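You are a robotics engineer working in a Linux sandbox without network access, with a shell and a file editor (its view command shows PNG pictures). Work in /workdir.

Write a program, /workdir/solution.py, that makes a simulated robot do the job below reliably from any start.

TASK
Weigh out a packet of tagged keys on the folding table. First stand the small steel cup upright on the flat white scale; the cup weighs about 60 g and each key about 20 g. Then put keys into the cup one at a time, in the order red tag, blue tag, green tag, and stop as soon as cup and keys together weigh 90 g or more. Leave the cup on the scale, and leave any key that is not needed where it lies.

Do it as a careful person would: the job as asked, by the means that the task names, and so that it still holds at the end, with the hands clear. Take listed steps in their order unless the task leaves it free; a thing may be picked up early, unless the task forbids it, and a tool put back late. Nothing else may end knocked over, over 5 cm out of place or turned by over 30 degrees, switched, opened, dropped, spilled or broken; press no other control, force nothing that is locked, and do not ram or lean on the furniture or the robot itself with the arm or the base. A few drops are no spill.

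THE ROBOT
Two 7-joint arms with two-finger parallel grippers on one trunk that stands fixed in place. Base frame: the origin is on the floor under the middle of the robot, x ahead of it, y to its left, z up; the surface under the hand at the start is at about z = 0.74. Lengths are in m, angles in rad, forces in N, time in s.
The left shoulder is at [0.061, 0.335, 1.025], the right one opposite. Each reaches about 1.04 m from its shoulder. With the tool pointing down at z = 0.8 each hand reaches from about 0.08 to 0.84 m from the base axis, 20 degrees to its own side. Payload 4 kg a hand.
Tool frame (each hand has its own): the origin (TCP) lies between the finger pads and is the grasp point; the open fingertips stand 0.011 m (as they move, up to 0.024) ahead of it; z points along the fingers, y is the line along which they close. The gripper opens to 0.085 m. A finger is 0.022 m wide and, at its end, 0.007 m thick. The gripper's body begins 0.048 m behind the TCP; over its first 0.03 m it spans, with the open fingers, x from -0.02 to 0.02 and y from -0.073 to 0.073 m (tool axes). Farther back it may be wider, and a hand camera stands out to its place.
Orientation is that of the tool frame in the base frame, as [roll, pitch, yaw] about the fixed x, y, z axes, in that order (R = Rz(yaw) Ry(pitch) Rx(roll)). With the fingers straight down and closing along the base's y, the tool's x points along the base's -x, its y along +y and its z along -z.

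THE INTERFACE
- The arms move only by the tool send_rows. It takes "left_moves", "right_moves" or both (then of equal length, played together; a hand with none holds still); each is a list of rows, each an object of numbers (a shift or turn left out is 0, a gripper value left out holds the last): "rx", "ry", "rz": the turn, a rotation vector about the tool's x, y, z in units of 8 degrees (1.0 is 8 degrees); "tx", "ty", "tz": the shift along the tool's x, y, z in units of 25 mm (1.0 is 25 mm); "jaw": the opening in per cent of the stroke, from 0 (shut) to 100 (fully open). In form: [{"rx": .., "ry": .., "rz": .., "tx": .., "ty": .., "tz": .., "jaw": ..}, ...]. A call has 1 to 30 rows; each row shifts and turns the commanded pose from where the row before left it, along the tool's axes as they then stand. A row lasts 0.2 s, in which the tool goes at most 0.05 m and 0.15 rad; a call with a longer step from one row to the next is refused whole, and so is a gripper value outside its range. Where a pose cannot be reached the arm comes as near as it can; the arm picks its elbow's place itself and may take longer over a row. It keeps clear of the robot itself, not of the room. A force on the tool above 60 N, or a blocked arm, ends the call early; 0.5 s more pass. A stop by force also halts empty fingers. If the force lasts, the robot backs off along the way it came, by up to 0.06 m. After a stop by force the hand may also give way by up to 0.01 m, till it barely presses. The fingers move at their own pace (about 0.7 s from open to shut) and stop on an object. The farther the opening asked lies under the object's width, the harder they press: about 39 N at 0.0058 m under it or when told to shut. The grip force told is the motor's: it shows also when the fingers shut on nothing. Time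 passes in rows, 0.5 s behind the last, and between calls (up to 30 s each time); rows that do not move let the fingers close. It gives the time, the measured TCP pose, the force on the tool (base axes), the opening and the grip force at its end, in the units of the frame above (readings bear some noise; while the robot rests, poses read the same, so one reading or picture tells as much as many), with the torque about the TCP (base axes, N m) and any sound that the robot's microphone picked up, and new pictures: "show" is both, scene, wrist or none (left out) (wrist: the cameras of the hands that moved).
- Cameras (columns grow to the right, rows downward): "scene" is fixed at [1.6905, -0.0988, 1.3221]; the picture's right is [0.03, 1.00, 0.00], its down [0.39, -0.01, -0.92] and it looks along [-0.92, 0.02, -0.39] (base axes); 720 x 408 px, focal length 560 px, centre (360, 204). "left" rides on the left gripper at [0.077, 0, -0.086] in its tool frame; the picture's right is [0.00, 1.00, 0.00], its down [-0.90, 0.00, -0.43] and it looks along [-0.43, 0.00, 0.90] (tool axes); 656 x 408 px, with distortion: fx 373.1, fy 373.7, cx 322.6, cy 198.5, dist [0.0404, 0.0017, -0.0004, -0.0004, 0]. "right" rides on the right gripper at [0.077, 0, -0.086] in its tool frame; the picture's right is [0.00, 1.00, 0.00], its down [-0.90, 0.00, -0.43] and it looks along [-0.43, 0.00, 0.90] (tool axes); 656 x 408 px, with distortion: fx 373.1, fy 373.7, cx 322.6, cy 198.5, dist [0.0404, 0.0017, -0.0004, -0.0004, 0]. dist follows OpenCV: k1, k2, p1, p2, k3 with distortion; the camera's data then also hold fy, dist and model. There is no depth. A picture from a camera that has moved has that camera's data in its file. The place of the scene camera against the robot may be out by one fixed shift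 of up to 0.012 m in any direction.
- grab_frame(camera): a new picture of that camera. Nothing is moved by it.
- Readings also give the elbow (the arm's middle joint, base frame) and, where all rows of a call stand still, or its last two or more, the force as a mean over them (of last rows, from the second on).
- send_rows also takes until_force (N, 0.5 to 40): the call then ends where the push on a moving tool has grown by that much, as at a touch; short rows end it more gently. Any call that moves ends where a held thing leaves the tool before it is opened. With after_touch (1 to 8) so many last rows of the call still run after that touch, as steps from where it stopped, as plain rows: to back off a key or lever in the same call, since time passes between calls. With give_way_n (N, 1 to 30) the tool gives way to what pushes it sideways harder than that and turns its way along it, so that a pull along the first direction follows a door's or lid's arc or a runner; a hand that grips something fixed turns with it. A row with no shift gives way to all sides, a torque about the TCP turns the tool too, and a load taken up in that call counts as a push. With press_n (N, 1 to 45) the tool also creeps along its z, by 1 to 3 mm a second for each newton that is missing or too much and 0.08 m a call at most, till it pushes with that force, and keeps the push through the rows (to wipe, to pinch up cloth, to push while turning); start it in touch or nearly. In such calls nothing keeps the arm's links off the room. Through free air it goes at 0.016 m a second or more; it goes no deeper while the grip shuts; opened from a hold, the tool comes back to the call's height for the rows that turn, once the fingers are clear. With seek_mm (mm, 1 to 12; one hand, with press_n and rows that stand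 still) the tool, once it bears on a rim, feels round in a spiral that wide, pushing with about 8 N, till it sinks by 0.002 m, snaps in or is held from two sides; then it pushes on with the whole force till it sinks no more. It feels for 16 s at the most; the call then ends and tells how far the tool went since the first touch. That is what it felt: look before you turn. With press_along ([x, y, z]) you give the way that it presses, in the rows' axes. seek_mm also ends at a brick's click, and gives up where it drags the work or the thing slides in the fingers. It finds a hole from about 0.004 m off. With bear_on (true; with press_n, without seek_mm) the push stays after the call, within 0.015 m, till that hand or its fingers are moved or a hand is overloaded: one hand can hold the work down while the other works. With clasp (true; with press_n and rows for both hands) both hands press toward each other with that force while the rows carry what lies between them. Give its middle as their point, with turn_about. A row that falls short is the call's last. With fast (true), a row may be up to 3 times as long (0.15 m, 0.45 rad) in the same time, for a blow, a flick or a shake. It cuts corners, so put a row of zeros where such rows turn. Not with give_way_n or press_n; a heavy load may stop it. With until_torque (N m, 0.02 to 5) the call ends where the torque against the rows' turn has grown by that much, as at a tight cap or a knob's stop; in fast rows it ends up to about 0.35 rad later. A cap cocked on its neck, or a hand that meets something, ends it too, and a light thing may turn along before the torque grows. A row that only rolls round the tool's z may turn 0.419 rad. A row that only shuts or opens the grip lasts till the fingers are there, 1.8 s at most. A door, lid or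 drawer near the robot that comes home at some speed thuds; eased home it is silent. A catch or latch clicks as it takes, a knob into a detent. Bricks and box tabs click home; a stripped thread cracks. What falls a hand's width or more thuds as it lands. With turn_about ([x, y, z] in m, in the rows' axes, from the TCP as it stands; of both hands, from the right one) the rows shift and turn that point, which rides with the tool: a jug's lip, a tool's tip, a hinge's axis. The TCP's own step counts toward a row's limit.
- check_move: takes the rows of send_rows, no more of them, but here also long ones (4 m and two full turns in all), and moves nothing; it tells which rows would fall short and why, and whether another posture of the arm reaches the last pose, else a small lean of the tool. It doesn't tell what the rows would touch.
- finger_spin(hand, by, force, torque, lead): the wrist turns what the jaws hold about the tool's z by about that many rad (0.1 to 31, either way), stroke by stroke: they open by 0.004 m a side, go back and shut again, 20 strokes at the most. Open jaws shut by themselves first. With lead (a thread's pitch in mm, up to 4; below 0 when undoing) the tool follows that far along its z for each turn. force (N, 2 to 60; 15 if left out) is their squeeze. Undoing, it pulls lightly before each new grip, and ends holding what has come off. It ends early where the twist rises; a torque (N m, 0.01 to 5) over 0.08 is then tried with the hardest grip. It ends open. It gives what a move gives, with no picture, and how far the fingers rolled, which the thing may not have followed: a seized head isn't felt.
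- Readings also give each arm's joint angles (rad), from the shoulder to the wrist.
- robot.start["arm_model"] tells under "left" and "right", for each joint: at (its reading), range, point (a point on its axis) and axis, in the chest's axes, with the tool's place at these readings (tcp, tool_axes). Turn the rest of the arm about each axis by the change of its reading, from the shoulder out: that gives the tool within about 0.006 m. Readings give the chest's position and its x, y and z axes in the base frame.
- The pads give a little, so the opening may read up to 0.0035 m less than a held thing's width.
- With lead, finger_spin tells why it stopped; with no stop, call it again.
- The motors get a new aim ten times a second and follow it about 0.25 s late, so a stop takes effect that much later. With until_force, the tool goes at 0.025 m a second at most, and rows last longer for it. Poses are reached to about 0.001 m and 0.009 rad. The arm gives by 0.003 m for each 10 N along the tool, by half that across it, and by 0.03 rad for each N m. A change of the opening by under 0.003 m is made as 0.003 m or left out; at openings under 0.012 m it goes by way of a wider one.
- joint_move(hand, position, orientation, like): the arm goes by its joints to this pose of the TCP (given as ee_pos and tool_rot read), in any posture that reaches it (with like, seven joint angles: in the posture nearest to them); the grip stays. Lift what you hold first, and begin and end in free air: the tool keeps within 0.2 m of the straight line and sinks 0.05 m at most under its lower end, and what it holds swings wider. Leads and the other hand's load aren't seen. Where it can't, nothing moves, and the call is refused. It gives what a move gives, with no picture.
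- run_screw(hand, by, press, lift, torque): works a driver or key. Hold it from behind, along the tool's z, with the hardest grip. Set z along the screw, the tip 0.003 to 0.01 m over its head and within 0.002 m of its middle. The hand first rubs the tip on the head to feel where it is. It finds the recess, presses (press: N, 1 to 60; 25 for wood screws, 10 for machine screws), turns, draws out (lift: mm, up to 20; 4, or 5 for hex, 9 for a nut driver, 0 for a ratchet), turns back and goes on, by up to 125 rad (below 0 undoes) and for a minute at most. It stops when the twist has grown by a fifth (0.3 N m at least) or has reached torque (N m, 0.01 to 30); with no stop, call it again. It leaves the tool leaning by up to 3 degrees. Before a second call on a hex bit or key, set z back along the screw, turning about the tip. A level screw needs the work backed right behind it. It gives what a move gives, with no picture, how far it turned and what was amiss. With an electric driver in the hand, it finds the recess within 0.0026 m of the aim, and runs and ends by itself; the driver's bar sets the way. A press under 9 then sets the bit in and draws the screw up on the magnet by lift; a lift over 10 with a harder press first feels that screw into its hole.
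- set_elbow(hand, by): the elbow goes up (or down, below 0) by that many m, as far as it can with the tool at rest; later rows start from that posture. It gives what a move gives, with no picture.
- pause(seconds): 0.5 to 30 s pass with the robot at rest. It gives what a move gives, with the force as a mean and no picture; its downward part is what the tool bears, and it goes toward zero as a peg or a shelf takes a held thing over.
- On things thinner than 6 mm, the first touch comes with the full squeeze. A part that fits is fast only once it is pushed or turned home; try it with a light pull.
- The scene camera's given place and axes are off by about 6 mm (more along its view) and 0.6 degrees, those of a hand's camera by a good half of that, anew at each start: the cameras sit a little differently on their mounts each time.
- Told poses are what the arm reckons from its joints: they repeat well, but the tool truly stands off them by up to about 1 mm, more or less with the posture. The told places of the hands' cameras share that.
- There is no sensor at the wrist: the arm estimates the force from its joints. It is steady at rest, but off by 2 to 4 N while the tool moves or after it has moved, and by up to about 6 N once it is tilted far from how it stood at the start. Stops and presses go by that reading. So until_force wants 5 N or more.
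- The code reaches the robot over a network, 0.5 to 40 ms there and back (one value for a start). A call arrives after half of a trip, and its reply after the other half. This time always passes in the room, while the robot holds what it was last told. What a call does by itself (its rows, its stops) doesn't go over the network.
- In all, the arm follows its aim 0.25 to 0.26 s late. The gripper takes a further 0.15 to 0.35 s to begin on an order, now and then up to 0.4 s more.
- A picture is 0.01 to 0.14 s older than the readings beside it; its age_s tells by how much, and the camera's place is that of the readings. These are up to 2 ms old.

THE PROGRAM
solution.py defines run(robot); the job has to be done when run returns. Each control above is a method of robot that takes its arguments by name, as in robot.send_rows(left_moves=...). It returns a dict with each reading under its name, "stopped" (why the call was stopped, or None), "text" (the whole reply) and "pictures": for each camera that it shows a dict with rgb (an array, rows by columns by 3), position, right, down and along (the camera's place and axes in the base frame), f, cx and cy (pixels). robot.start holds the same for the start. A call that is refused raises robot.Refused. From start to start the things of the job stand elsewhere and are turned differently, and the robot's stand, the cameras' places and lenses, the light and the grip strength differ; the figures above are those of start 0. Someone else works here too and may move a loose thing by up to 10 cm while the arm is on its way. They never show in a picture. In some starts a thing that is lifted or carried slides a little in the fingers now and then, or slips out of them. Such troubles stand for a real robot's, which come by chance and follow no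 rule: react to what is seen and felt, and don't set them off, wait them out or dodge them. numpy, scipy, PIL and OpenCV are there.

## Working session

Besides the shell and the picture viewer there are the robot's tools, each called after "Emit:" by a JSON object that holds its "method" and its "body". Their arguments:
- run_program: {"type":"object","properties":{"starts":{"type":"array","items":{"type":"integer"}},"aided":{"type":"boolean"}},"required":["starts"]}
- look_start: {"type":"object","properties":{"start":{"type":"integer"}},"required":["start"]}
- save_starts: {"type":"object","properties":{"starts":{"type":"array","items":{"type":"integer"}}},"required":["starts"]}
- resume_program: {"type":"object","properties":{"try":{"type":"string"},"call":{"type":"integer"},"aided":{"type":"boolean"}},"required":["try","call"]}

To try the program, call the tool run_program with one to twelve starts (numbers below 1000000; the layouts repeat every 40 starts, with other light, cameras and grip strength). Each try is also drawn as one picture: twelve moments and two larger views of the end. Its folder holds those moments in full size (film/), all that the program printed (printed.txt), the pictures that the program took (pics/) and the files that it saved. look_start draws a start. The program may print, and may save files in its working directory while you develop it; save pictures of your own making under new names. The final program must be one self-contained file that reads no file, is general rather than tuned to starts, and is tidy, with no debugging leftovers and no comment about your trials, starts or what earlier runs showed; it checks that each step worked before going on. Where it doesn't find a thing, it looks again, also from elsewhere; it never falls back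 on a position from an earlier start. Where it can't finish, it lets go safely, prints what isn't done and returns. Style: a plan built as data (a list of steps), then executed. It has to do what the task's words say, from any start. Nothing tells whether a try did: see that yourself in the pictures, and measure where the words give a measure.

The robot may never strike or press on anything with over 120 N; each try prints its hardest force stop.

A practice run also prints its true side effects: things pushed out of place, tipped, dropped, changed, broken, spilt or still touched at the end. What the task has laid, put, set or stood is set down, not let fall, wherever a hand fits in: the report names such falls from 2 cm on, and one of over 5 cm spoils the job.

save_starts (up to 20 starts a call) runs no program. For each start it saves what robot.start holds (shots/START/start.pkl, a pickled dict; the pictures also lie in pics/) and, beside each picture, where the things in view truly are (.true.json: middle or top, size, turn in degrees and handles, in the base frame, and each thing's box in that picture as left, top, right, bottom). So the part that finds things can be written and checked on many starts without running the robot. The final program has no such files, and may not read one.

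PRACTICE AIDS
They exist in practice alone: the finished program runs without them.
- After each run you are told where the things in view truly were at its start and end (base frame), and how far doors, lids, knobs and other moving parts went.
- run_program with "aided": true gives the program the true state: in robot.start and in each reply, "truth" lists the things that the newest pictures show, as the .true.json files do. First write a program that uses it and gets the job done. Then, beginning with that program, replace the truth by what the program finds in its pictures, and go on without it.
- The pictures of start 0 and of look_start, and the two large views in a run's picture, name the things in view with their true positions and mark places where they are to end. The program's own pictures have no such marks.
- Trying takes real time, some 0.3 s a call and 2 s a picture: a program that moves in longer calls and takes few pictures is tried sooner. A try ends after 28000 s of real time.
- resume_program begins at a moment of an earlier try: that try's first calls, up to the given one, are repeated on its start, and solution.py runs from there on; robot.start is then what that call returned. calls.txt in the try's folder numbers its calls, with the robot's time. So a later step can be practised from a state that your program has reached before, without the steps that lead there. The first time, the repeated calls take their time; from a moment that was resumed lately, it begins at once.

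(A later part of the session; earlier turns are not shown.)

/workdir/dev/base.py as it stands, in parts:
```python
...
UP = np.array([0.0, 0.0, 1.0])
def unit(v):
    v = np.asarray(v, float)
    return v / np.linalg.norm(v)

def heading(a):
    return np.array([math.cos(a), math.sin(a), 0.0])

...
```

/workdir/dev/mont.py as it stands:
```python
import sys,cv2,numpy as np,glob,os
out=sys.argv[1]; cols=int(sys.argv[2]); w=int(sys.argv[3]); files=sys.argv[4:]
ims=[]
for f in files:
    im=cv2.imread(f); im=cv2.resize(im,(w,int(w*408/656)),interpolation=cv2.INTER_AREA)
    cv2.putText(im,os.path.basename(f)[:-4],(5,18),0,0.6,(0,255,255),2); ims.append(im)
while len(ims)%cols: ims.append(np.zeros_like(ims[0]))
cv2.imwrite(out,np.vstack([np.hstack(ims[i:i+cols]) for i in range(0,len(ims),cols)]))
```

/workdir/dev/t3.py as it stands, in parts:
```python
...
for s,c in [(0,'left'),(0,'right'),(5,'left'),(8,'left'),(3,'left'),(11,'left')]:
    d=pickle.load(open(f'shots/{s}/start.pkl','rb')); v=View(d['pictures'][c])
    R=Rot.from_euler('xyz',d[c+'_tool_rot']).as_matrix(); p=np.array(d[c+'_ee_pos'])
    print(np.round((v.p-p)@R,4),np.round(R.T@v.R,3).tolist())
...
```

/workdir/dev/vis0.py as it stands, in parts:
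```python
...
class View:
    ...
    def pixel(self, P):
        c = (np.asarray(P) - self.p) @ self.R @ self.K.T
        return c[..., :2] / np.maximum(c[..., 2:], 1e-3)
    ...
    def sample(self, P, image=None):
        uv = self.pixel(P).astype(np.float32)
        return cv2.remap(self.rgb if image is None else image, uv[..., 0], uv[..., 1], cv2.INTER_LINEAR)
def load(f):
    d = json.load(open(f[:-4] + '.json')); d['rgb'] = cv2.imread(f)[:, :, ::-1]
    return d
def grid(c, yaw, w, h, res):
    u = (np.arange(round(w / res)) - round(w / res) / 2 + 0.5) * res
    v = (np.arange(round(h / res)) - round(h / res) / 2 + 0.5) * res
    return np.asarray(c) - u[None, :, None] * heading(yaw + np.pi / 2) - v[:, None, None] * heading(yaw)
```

View /workdir/view/a.png

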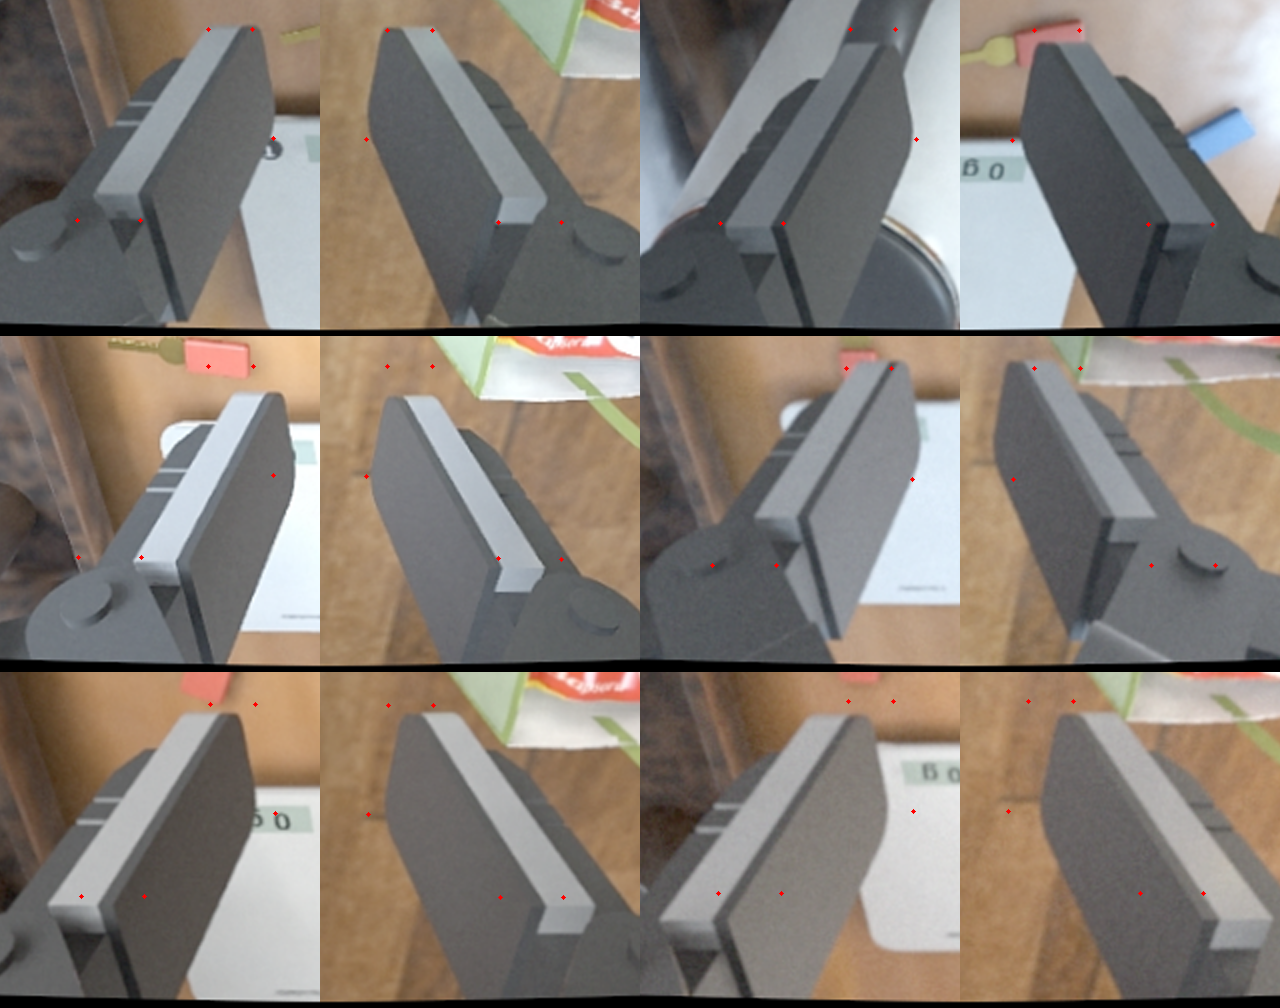

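```bash
cd /workdir && cat > dev/t4.py <<'E'
import sys; sys.path.insert(0,'dev')
from vis0 import *
import time
EDGES=[((-0.011,0.0425,-0.024),(-0.011,0.0425,0.004)),
       ((0.011,0.0437,-0.025),(0.011,0.0437,0.007)),
       ((0.011,0.0495,-0.025),(0.011,0.0495,0.007)),
       ((0.0102,0.0435,0.0105),(0.0102,0.049,0.0105)),
       ((0.011,0.044,-0.0265),(0.011,0.049,-0.0265)),
       ((0.009,0.0425,-0.0265),(-0.009,0.0425,-0.0265))]
def fit(v,p,R):
    img=cv2.GaussianBlur(np.log(v.rgb.astype(np.float32)+15),(0,0),1.2)
    gx,gy=cv2.Sobel(img,cv2.CV_32F,1,0)/8,cv2.Sobel(img,cv2.CV_32F,0,1)/8
    lines=[]
    for a,b in EDGES:
        for s in (1,-1):
            P=p+np.linspace(np.multiply(a,[1,s,1]),np.multiply(b,[1,s,1]),12)@R.T
            uv=v.pixel(P); d=unit(uv[-1]-uv[0])
            g=np.linalg.norm(gx*d[1]-gy*d[0],axis=2)
            lines.append((P,np.sqrt(np.minimum(g,0.15))))
    best=np.zeros(3)
    for span,n in ((0.009,25),(0.001,11)):
        k=np.linspace(-span,span,n); S=best+np.stack(np.meshgrid(k,k,k),-1).reshape(-1,3)
        sc=sum(v.sample(P[None]-(S@R.T)[:,None],g).mean(1) for P,g in lines)/len(lines)
        best=S[sc.argmax()]
    return best,sc.max(),lines
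outs=[];res=[]
for s in range(40):
  for c in('left','right'):
    d=pickle.load(open(f'shots/{s}/start.pkl','rb')); v=View(d['pictures'][c])
    R=Rot.from_euler('xyz',d[c+'_tool_rot']).as_matrix(); p=np.array(d[c+'_ee_pos'])
    t=time.time(); b,sc,lines=fit(v,p,R); res.append(np.r_[b*1000,sc,s,time.time()-t])
    im=((v.rgb/255)**0.6*255).astype(np.uint8)
    for P,g in lines:
        for uv in v.pixel(P-R@b)[::2]: im[min(407,int(round(uv[1]))),int(round(uv[0]))]=(255,0,0)
    im=np.hstack([im[240:408,70:220],im[240:408,425:575]]).copy(); cv2.putText(im,f'{s}{c[0]} {sc:.3f}',(3,12),0,0.45,(255,255,0),1)
    outs.append(im)
res=np.array(res); print(res.mean(0),res.std(0),res.min(0),res.max(0))
o=np.argsort(res[:,3])[:20]; print(np.round(res[o],2)[:8])
cv2.imwrite('view/a.png',cv2.resize(np.vstack([np.hstack([outs[j] for j in o[i:i+4]]) for i in range(0,16,4)])[:,:,::-1],None,fx=1.4,fy=1.4))
E
python3 dev/t4.py
```

```text
[-5.92500000e-01 -1.62500000e-02 -1.25000000e-03  3.23258928e-01
  1.95000000e+01  1.88880122e-01] [ 2.77045912  1.76986537  3.83358493  0.02193582 11.54339638  0.02295403] [-6.35       -3.35       -8.8         0.22222275  0.          0.16670394] [ 7.5         3.95        9.          0.35904874 39.          0.33257079]
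[[-3.   -1.5   6.75  0.22 39.    0.19]
 [ 1.7  -3.2   4.5   0.28 37.    0.2 ]
 [ 0.55 -2.8   4.3   0.28  1.    0.17]
 [-6.2  -0.55  9.    0.29 11.    0.24]
 [-2.05  0.75  6.    0.29 35.    0.17]
 [-0.2   3.    3.2   0.29 17.    0.18]
 [-1.1  -3.2   4.3   0.29 36.    0.17]
 [-0.2  -0.55  3.15  0.29  7.    0.18]]
```

View /workdir/view/a.png

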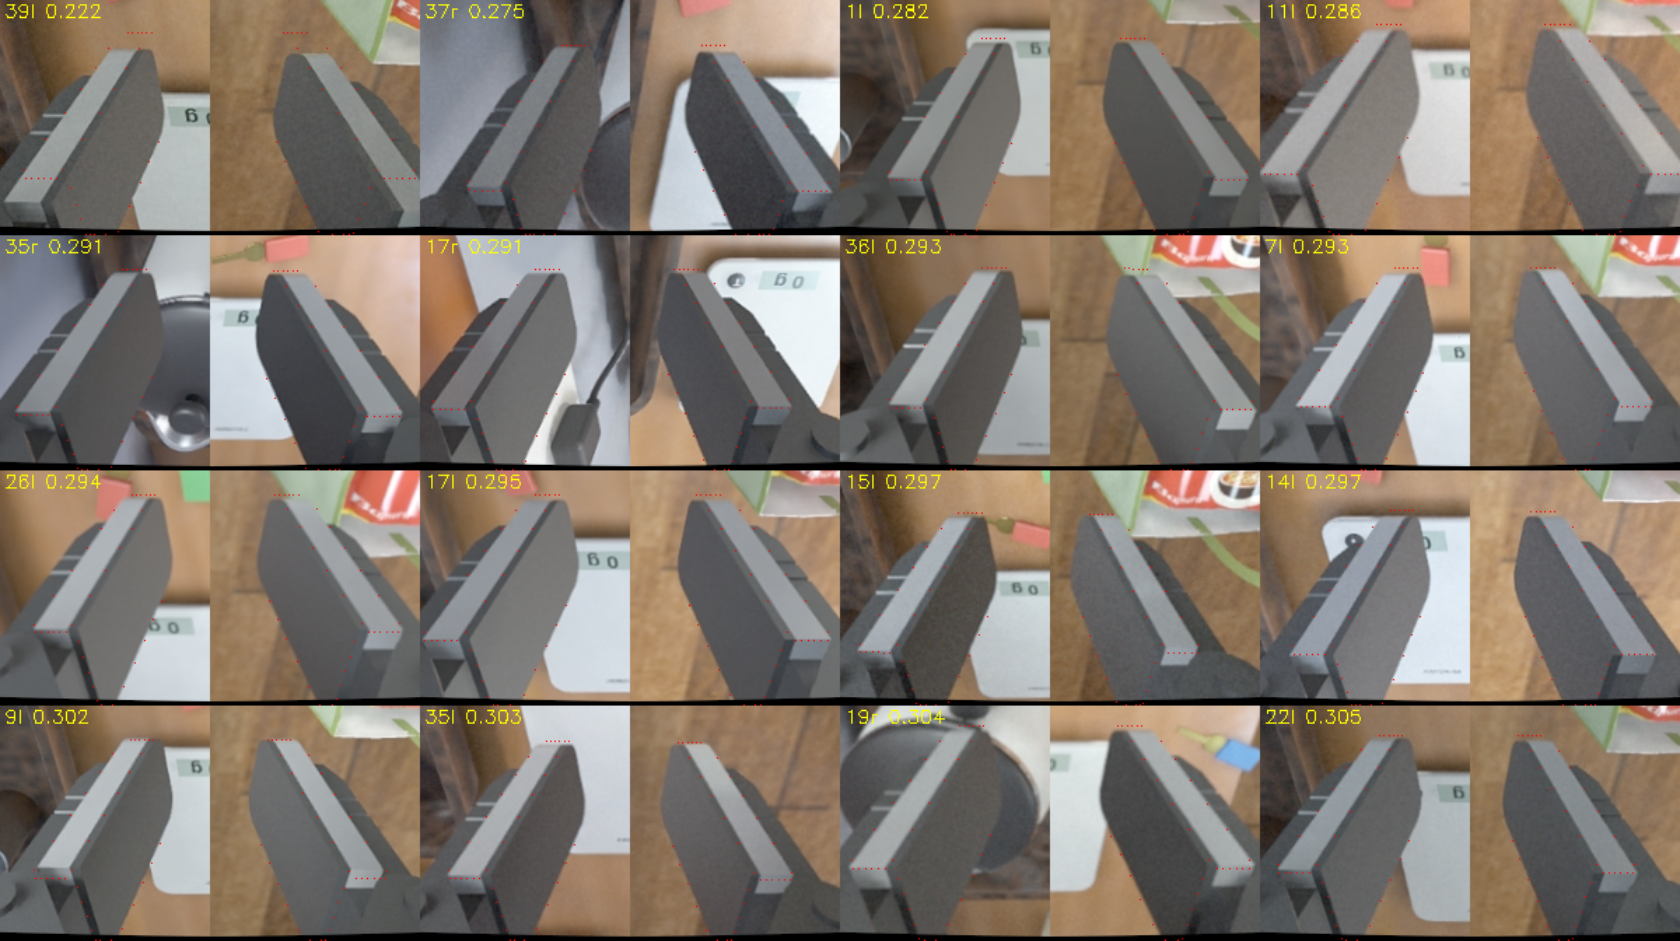

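```bash
cd /workdir && cat > dev/t5.py <<'E'
import sys; sys.path.insert(0,'dev')
from vis0 import *
from scipy.optimize import least_squares
from scipy.ndimage import map_coordinates
exec(open('dev/t4.py').read().split('outs=[]')[0].replace('((0.009,25),(0.001,11))','((0.014,36),(0.001,11))'))
def edges(m):
    yi,y1,y2,zt,zr,xl,zr2=m
    return [((xl,yi,-0.024),(xl,yi,0.002)),((0.011,y1,-0.024),(0.011,y1,0.005)),((0.011,y2,-0.024),(0.011,y2,0.005)),
       ((0.0102,0.044,zt),(0.0102,0.0485,zt)),((0.011,0.0445,zr),(0.011,0.0485,zr)),((0.008,0.0425,zr2),(-0.006,0.0425,zr2))]
m0=np.array([0.0425,0.0437,0.0495,0.0105,-0.0265,-0.011,-0.0265])
data=[]
for s in range(40):
  for c in('left','right'):
    d=pickle.load(open(f'shots/{s}/start.pkl','rb')); v=View(d['pictures'][c])
    R=Rot.from_euler('xyz',d[c+'_tool_rot']).as_matrix(); p=np.array(d[c+'_ee_pos'])
    b,sc,lines=fit(v,p,R)
    img=cv2.GaussianBlur(np.log(v.rgb.astype(np.float32)+15),(0,0),1.0)
    row=[]
    for a,bb in edges(m0):
        for sg in(1,-1):
            P=p+(np.linspace(np.multiply(a,[1,sg,1]),np.multiply(bb,[1,sg,1]),12)-b)@R.T
            uv=v.pixel(P); t=unit(uv[-1]-uv[0]); n=np.array([t[1],-t[0]])*sg
            k=np.arange(-7,7.01,0.25); U=(uv[:,None]+k[None,:,None]*n).astype(np.float32)
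            pr=cv2.remap(img,U[...,0],U[...,1],cv2.INTER_CUBIC); g=np.linalg.norm(np.gradient(pr,axis=1),axis=2).mean(0)
            row.append(k[np.argmax(g*np.exp(-k**2/60))])
    data.append(np.r_[s,b*1000,sc,row])
data=np.array(data); np.set_printoptions(precision=2,suppress=True,linewidth=200)
print(np.median(data,0)); print(data.std(0)); o=np.argsort(data[:,3]); print(data[o[:6]]); print(data[o[-8:]])
print(np.corrcoef(data[:,1:4].T))
E
python3 dev/t5.py
```

```text
Traceback (most recent call last):
  File "/workdir/dev/t5.py", line 16, in <module>
    b,sc,lines=fit(v,p,R)
               ~~~^^^^^^^
  File "<string>", line 23, in fit
  File "<string>", line 23, in <genexpr>
  File "/workdir/dev/vis0.py", line 22, in sample
    return cv2.remap(self.rgb if image is None else image, uv[..., 0], uv[..., 1], cv2.INTER_LINEAR)
           ~~~~~~~~~^^^^^^^^^^^^^^^^^^^^^^^^^^^^^^^^^^^^^^^^^^^^^^^^^^^^^^^^^^^^^^^^^^^^^^^^^^^^^^^^
cv2.error: OpenCV(4.12.0) /io/opencv/modules/imgproc/src/imgwarp.cpp:1713: error: (-215:Assertion failed) dst.cols < SHRT_MAX && dst.rows < SHRT_MAX && src.cols < SHRT_MAX && src.rows < SHRT_MAX in function 'remap'
```

```bash
cd /workdir && sed -i 's/(0.014,36)/(0.014,31)/' dev/t5.py && python3 dev/t5.py
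```

```text
[19.5  -0.47 -0.2   0.    0.33 -0.75 -0.5  -1.5  -1.5   0.5   0.5  -2.5  -2.25  0.62  0.75  0.   -0.25]
[11.54  2.8   1.73  4.14  0.02  1.06  0.93  0.48  0.42  0.53  0.43  1.41  1.28  2.64  1.83  1.85  1.1 ]
[[34.    3.    0.   -9.53  0.32 -1.5   0.   -2.   -1.25 -0.5   0.75 -1.25 -3.5  -1.75  0.75 -0.75  0.  ]
 [ 8.    2.4   1.13 -8.93  0.35 -1.   -0.25 -1.5  -0.5   0.25  1.   -2.75 -2.5   1.25  0.5   0.   -0.5 ]
 [ 4.    4.87 -0.93 -7.87  0.35 -1.25 -0.25 -1.5  -1.5   0.25  0.25 -2.25 -2.5   2.5   0.    0.    0.75]
 [20.    6.   -0.2  -7.47  0.34 -1.75  0.5  -1.5  -0.75 -0.5   0.75 -1.75 -3.5   1.25 -0.5   0.    0.25]
 [30.    2.4  -0.2  -7.27  0.34 -0.5  -1.5  -1.5  -1.75  0.5   0.   -2.5  -2.75  1.25  0.    0.25  0.5 ]
 [ 5.    7.47  1.33 -7.07  0.32 -2.25  3.25 -2.5  -1.75 -1.    0.5   0.25 -2.25 -6.    0.25 -0.75 -0.5 ]]
[[14.    1.07 -0.53  4.8   0.3  -1.25 -1.   -0.75 -1.5   1.5   1.   -3.25 -3.5   0.5  -0.75 -0.5   0.75]
 [ 3.   -3.93  0.    4.87  0.31  2.75 -1.75 -1.5  -2.    0.5  -0.25 -2.5  -2.75  0.25  0.75 -0.75  0.5 ]
 [35.   -2.07  0.73  6.    0.29 -0.75  2.5  -1.5  -1.5   0.5   0.5  -2.5  -2.25  2.25  1.75 -1.75 -1.  ]
 [18.   -3.    3.93  6.    0.32 -1.5  -1.   -2.25 -1.25  0.    0.5  -3.5  -0.75  0.5   0.75  0.   -2.5 ]
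 [19.   -6.   -0.2   6.33  0.3  -1.5   1.5  -1.75 -0.75 -0.75  0.25 -2.75 -0.75  2.5   0.25 -3.75 -0.25]
 [17.   -5.27  0.4   7.13  0.3  -0.75 -0.5  -1.   -1.75  1.    0.5  -4.   -4.    0.75  0.75 -0.25  0.5 ]
 [11.   -6.2  -0.53  8.93  0.29 -1.25 -1.25 -2.   -1.   -0.25 -0.25 -2.75 -3.75  1.    0.   -4.75  1.25]
 [39.   -3.   -1.47 13.8   0.27  2.5  -0.5  -1.25 -1.75  1.25  0.75 -0.25  2.75 -1.75 -1.5  -6.25 -7.  ]]
[[ 1.    0.02 -0.58]
 [ 0.02  1.   -0.02]
 [-0.58 -0.02  1.  ]]
```

```bash
cd /workdir && cat > dev/t6.py <<'E'
import sys; sys.path.insert(0,'dev')
from vis0 import *
exec(open('dev/t4.py').read().split('outs=[]')[0].replace('((0.009,25),(0.001,11))','((0.014,31),(0.001,11))').replace('0.0437','0.0441').replace('0.0105','0.0095'))
def cal(s,c):
    d=pickle.load(open(f'shots/{s}/start.pkl','rb')); v=View(d['pictures'][c])
    R=Rot.from_euler('xyz',d[c+'_tool_rot']).as_matrix(); p=np.array(d[c+'_ee_pos'])
    b,sc,_=fit(v,p,R); print(b); return v.R.T@R@b
def V(f,b):
    v=View(load(f)); v.p=v.p+v.R@b; return v
b=cal(2,'right'); bl=cal(0,'left'); br=cal(0,'right')
def ruled(im,res):
    im=im.copy(); h,w=im.shape[:2]; st=0.01/res
    for k in range(-20,21):
        c=(255,0,0) if k==0 else (0,0,255)
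        cv2.line(im,(int(w/2+k*st),0),(int(w/2+k*st),8 if k%5 else 20),c,1); cv2.line(im,(0,int(h/2+k*st)),(8 if k%5 else 20,int(h/2+k*st)),c,1)
    return im
a=ruled(V('runs/003_start2/pics/031_right.png',b).sample(grid([0.82,-0.07,0.758],0,0.2,0.24,0.0004)),0.0004)
a2=ruled(V('runs/004_start0/pics/010_right.png',br).sample(grid([0.82,-0.02,0.758],0,0.2,0.24,0.0004)),0.0004)
k=ruled(V('runs/003_start2/pics/039_right.png',b).sample(grid([0.591,0.048,0.742],math.radians(-56+90)+np.pi,0.06,0.12,0.0002)),0.0002)
k2=ruled(V('runs/003_start2/pics/039_right.png',b).sample(grid([0.591,0.048,0.748],math.radians(-56+90)+np.pi,0.06,0.12,0.0002)),0.0002)
ds=[]
for f in sorted(glob.glob('runs/004_start0/pics/*_left.png'))[1:]:
    ds.append(V(f,bl).sample(grid([0.82-0.085,-0.02,0.758],0,0.08,0.04,0.0004)))
ds+= [ds[0]*0]*(16-len(ds))
cv2.imwrite('view/a.png',np.vstack([np.hstack([a,a2,k,k2]),np.hstack(ds[:8]),np.hstack(ds[8:16])])[:,:,::-1])
for s in range(40):
    d=pickle.load(open(f'shots/{s}/start.pkl','rb')); print(s,d['right_joint angles'],d['right_elbow'],d['left_joint angles'][6]) if s%3==2 else 0
E
python3 dev/t6.py
```

```text
[-0.00073333  0.00226667 -0.00226667]
[-0.00073333 -0.0002     -0.003     ]
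[ 0.         -0.00053333  0.0004    ]
2 [-0.562, 0.552, -1.049, 1.414, 0.476, 1.443, 2.662] [0.238, -0.4518, 1.386] 2.468
5 [-0.674, 0.463, -1.204, 1.503, 0.431, 1.47, 2.604] [0.1969, -0.4511, 1.4038] 2.473
8 [-0.716, 0.314, -1.339, 1.536, 0.305, 1.529, 2.515] [0.1471, -0.4189, 1.4268] 2.569
11 [-0.682, 0.297, -1.007, 1.405, 0.253, 1.573, 2.84] [0.146, -0.4108, 1.4289] 2.604
14 [0.513, 0.389, 0.995, 1.522, -0.33, 1.407, -2.639] [0.208, -0.2561, 1.412] 2.449
17 [0.599, 0.4, 1.147, 1.346, -0.363, 1.62, -2.644] [0.2051, -0.2421, 1.4099] 2.473
20 [-0.389, 0.223, -0.916, 1.408, 0.175, 1.595, 2.632] [0.1379, -0.3711, 1.4362] 2.485
23 [-0.778, 0.433, -1.573, 1.51, 0.435, 1.625, 2.374] [0.1729, -0.4578, 1.4092] 2.48
26 [-0.688, 0.339, -1.368, 1.477, 0.33, 1.592, 2.48] [0.1571, -0.4228, 1.424] 2.386
29 [-0.84, 0.543, -1.508, 1.447, 0.545, 1.644, 2.527] [0.193, -0.4952, 1.388] 2.468
32 [-0.831, 0.424, -1.25, 1.606, 0.407, 1.408, 2.683] [0.166, -0.46, 1.4109] 2.443
35 [-1.056, 0.368, -1.703, 1.552, 0.367, 1.635, 2.51] [0.121, -0.463, 1.42] 2.492
38 [-0.621, 0.529, -1.304, 1.395, 0.51, 1.59, 2.51] [0.222, -0.4591, 1.3911] 2.463
```

View /workdir/view/a.png

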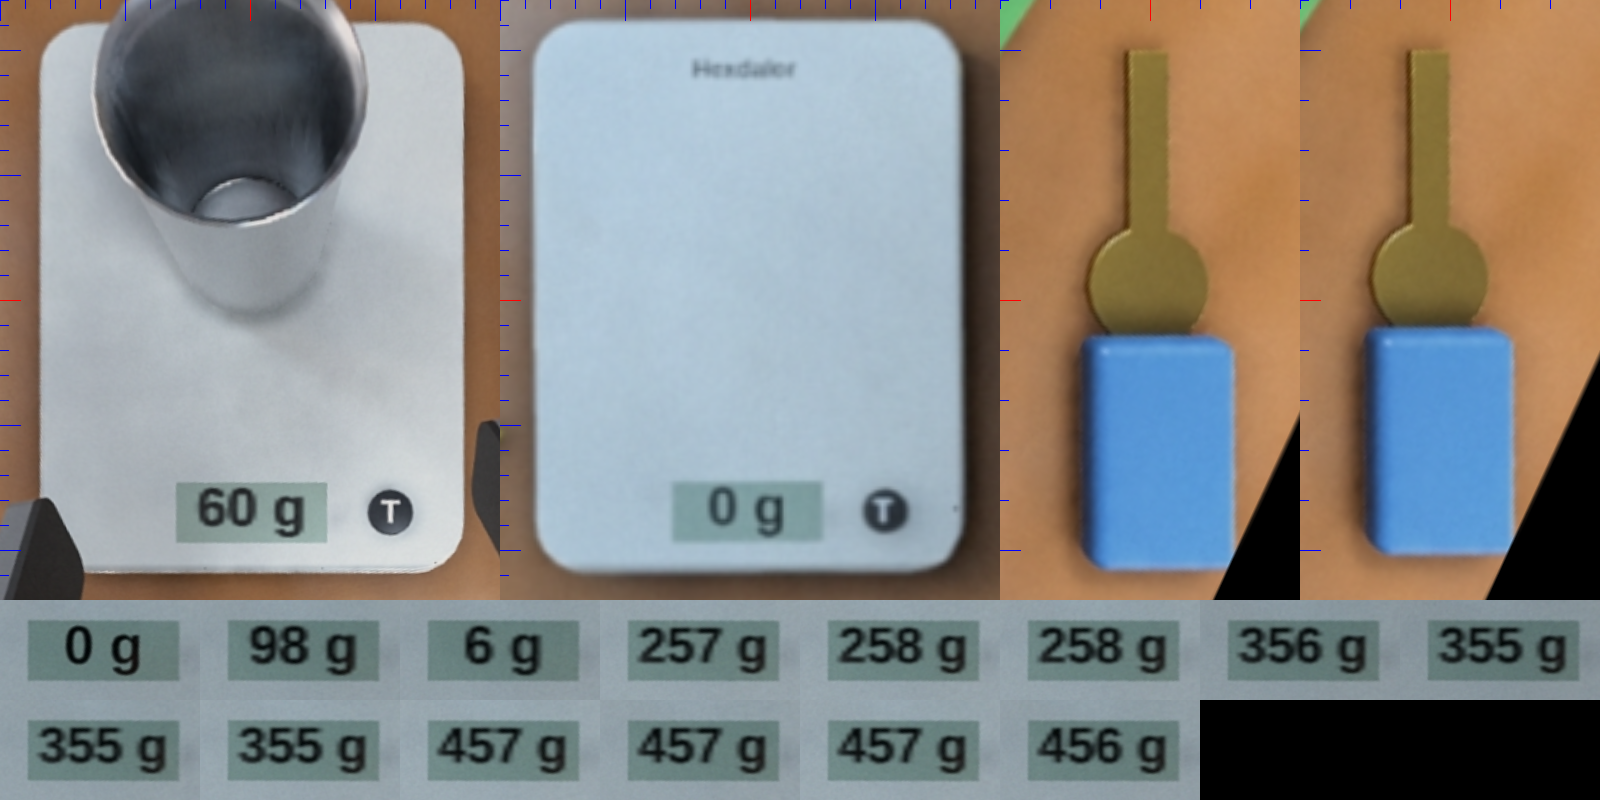

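```bash
cd /workdir && cat > dev/t7.py <<'E'
import sys; sys.path.insert(0,'dev')
from vis0 import *
rows={k:[] for k in ['r','g','b','wood','brass','scale','disp']}
for s in range(40):
  for c in('left','right'):
    d=pickle.load(open(f'shots/{s}/start.pkl','rb')); v=View(d['pictures'][c])
    hsv=cv2.cvtColor(cv2.GaussianBlur(v.rgb,(0,0),1).astype(np.float32)/255,cv2.COLOR_RGB2HSV)
    def at(P):
        uv=v.pixel(np.array(P))
        if not(5<uv[0]<650 and 5<uv[1]<400) or (uv[1]>235 and not 235<uv[0]<410): return None
        x=hsv[int(uv[1]),int(uv[0])].copy()
        if x[0]>300:x[0]-=360
        return np.r_[x,s]
    for t in json.load(open(f'shots/{s}/pics/000_{c}.true.json'))['things']:
        if 'key' in t['name']:
            k=-heading(math.radians(t['yaw']+90)); C=np.array(t['centre']); x=at(C-0.0285*k)
            if x is None: continue
            rows['r' if x[0]<60 else 'g' if x[0]<170 else 'b'].append(x)
            for n,P in(('brass',C+0.005*k),('wood',C+0.025*k+0.02*np.cross(k,UP))):
                x=at(P)
                if x is not None: rows[n].append(x)
        if 'pan' in t['name']:
            for n,P in(('scale',np.array(t['top'])-[0.05,0,0]),('disp',np.array(t['top'])-[0.103,0.023,0])):
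                x=at(P)
                if x is not None: rows[n].append(x)
np.set_printoptions(precision=2,suppress=True,linewidth=200)
for k,r in rows.items():
    r=np.array(r); print(k,len(r)); print(np.percentile(r[:,:3],[0,3,10,50,90,97,100],axis=0).T)
E
python3 dev/t7.py; python3 dev/mont.py view/a.jpg 4 480 $(for s in 13 16 17 19 21 23 25 27 29 30 32 33 34 35 37 38; do cp shots/$s/pics/000_left.png /tmp/s$s.png; echo /tmp/s$s.png; done)
```

```text
r 46
[[-4.8   0.28  2.24  5.71  7.04  7.57  7.67]
 [ 0.    0.35  0.48  0.6   0.66  0.67  0.7 ]
 [ 0.    0.53  0.58  0.75  0.92  0.98  1.  ]]
g 68
[[116.07 122.05 125.79 132.03 141.23 144.15 147.12]
 [  0.33   0.37   0.4    0.46   0.5    0.51   0.51]
 [  0.51   0.54   0.61   0.75   0.9    0.99   1.  ]]
b 52
[[195.85 202.78 207.86 211.39 213.72 214.32 214.96]
 [  0.4    0.41   0.47   0.66   0.7    0.71   0.73]
 [  0.1    0.64   0.71   0.89   1.     1.     1.  ]]
wood 150
[[20.82 22.86 24.64 27.72 30.03 31.39 41.29]
 [ 0.11  0.28  0.39  0.51  0.58  0.6   0.64]
 [ 0.36  0.46  0.52  0.68  0.86  0.96  1.  ]]
brass 153
[[ 38.05  40.16  42.01  47.37  54.86  60.   207.  ]
 [  0.02   0.25   0.45   0.54   0.61   0.64   0.69]
 [  0.29   0.32   0.36   0.52   0.78   0.94   1.  ]]
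scale 6
[[199.2  199.7  200.85 204.06 207.54 208.16 208.42]
 [  0.04   0.05   0.06   0.1    0.15   0.15   0.16]
 [  0.7    0.71   0.71   0.75   0.93   0.95   0.96]]
disp 6
[[155.   156.1  158.68 173.47 180.   180.   180.  ]
 [  0.11   0.11   0.11   0.12   0.14   0.14   0.14]
 [  0.58   0.58   0.58   0.62   0.71   0.73   0.73]]
```

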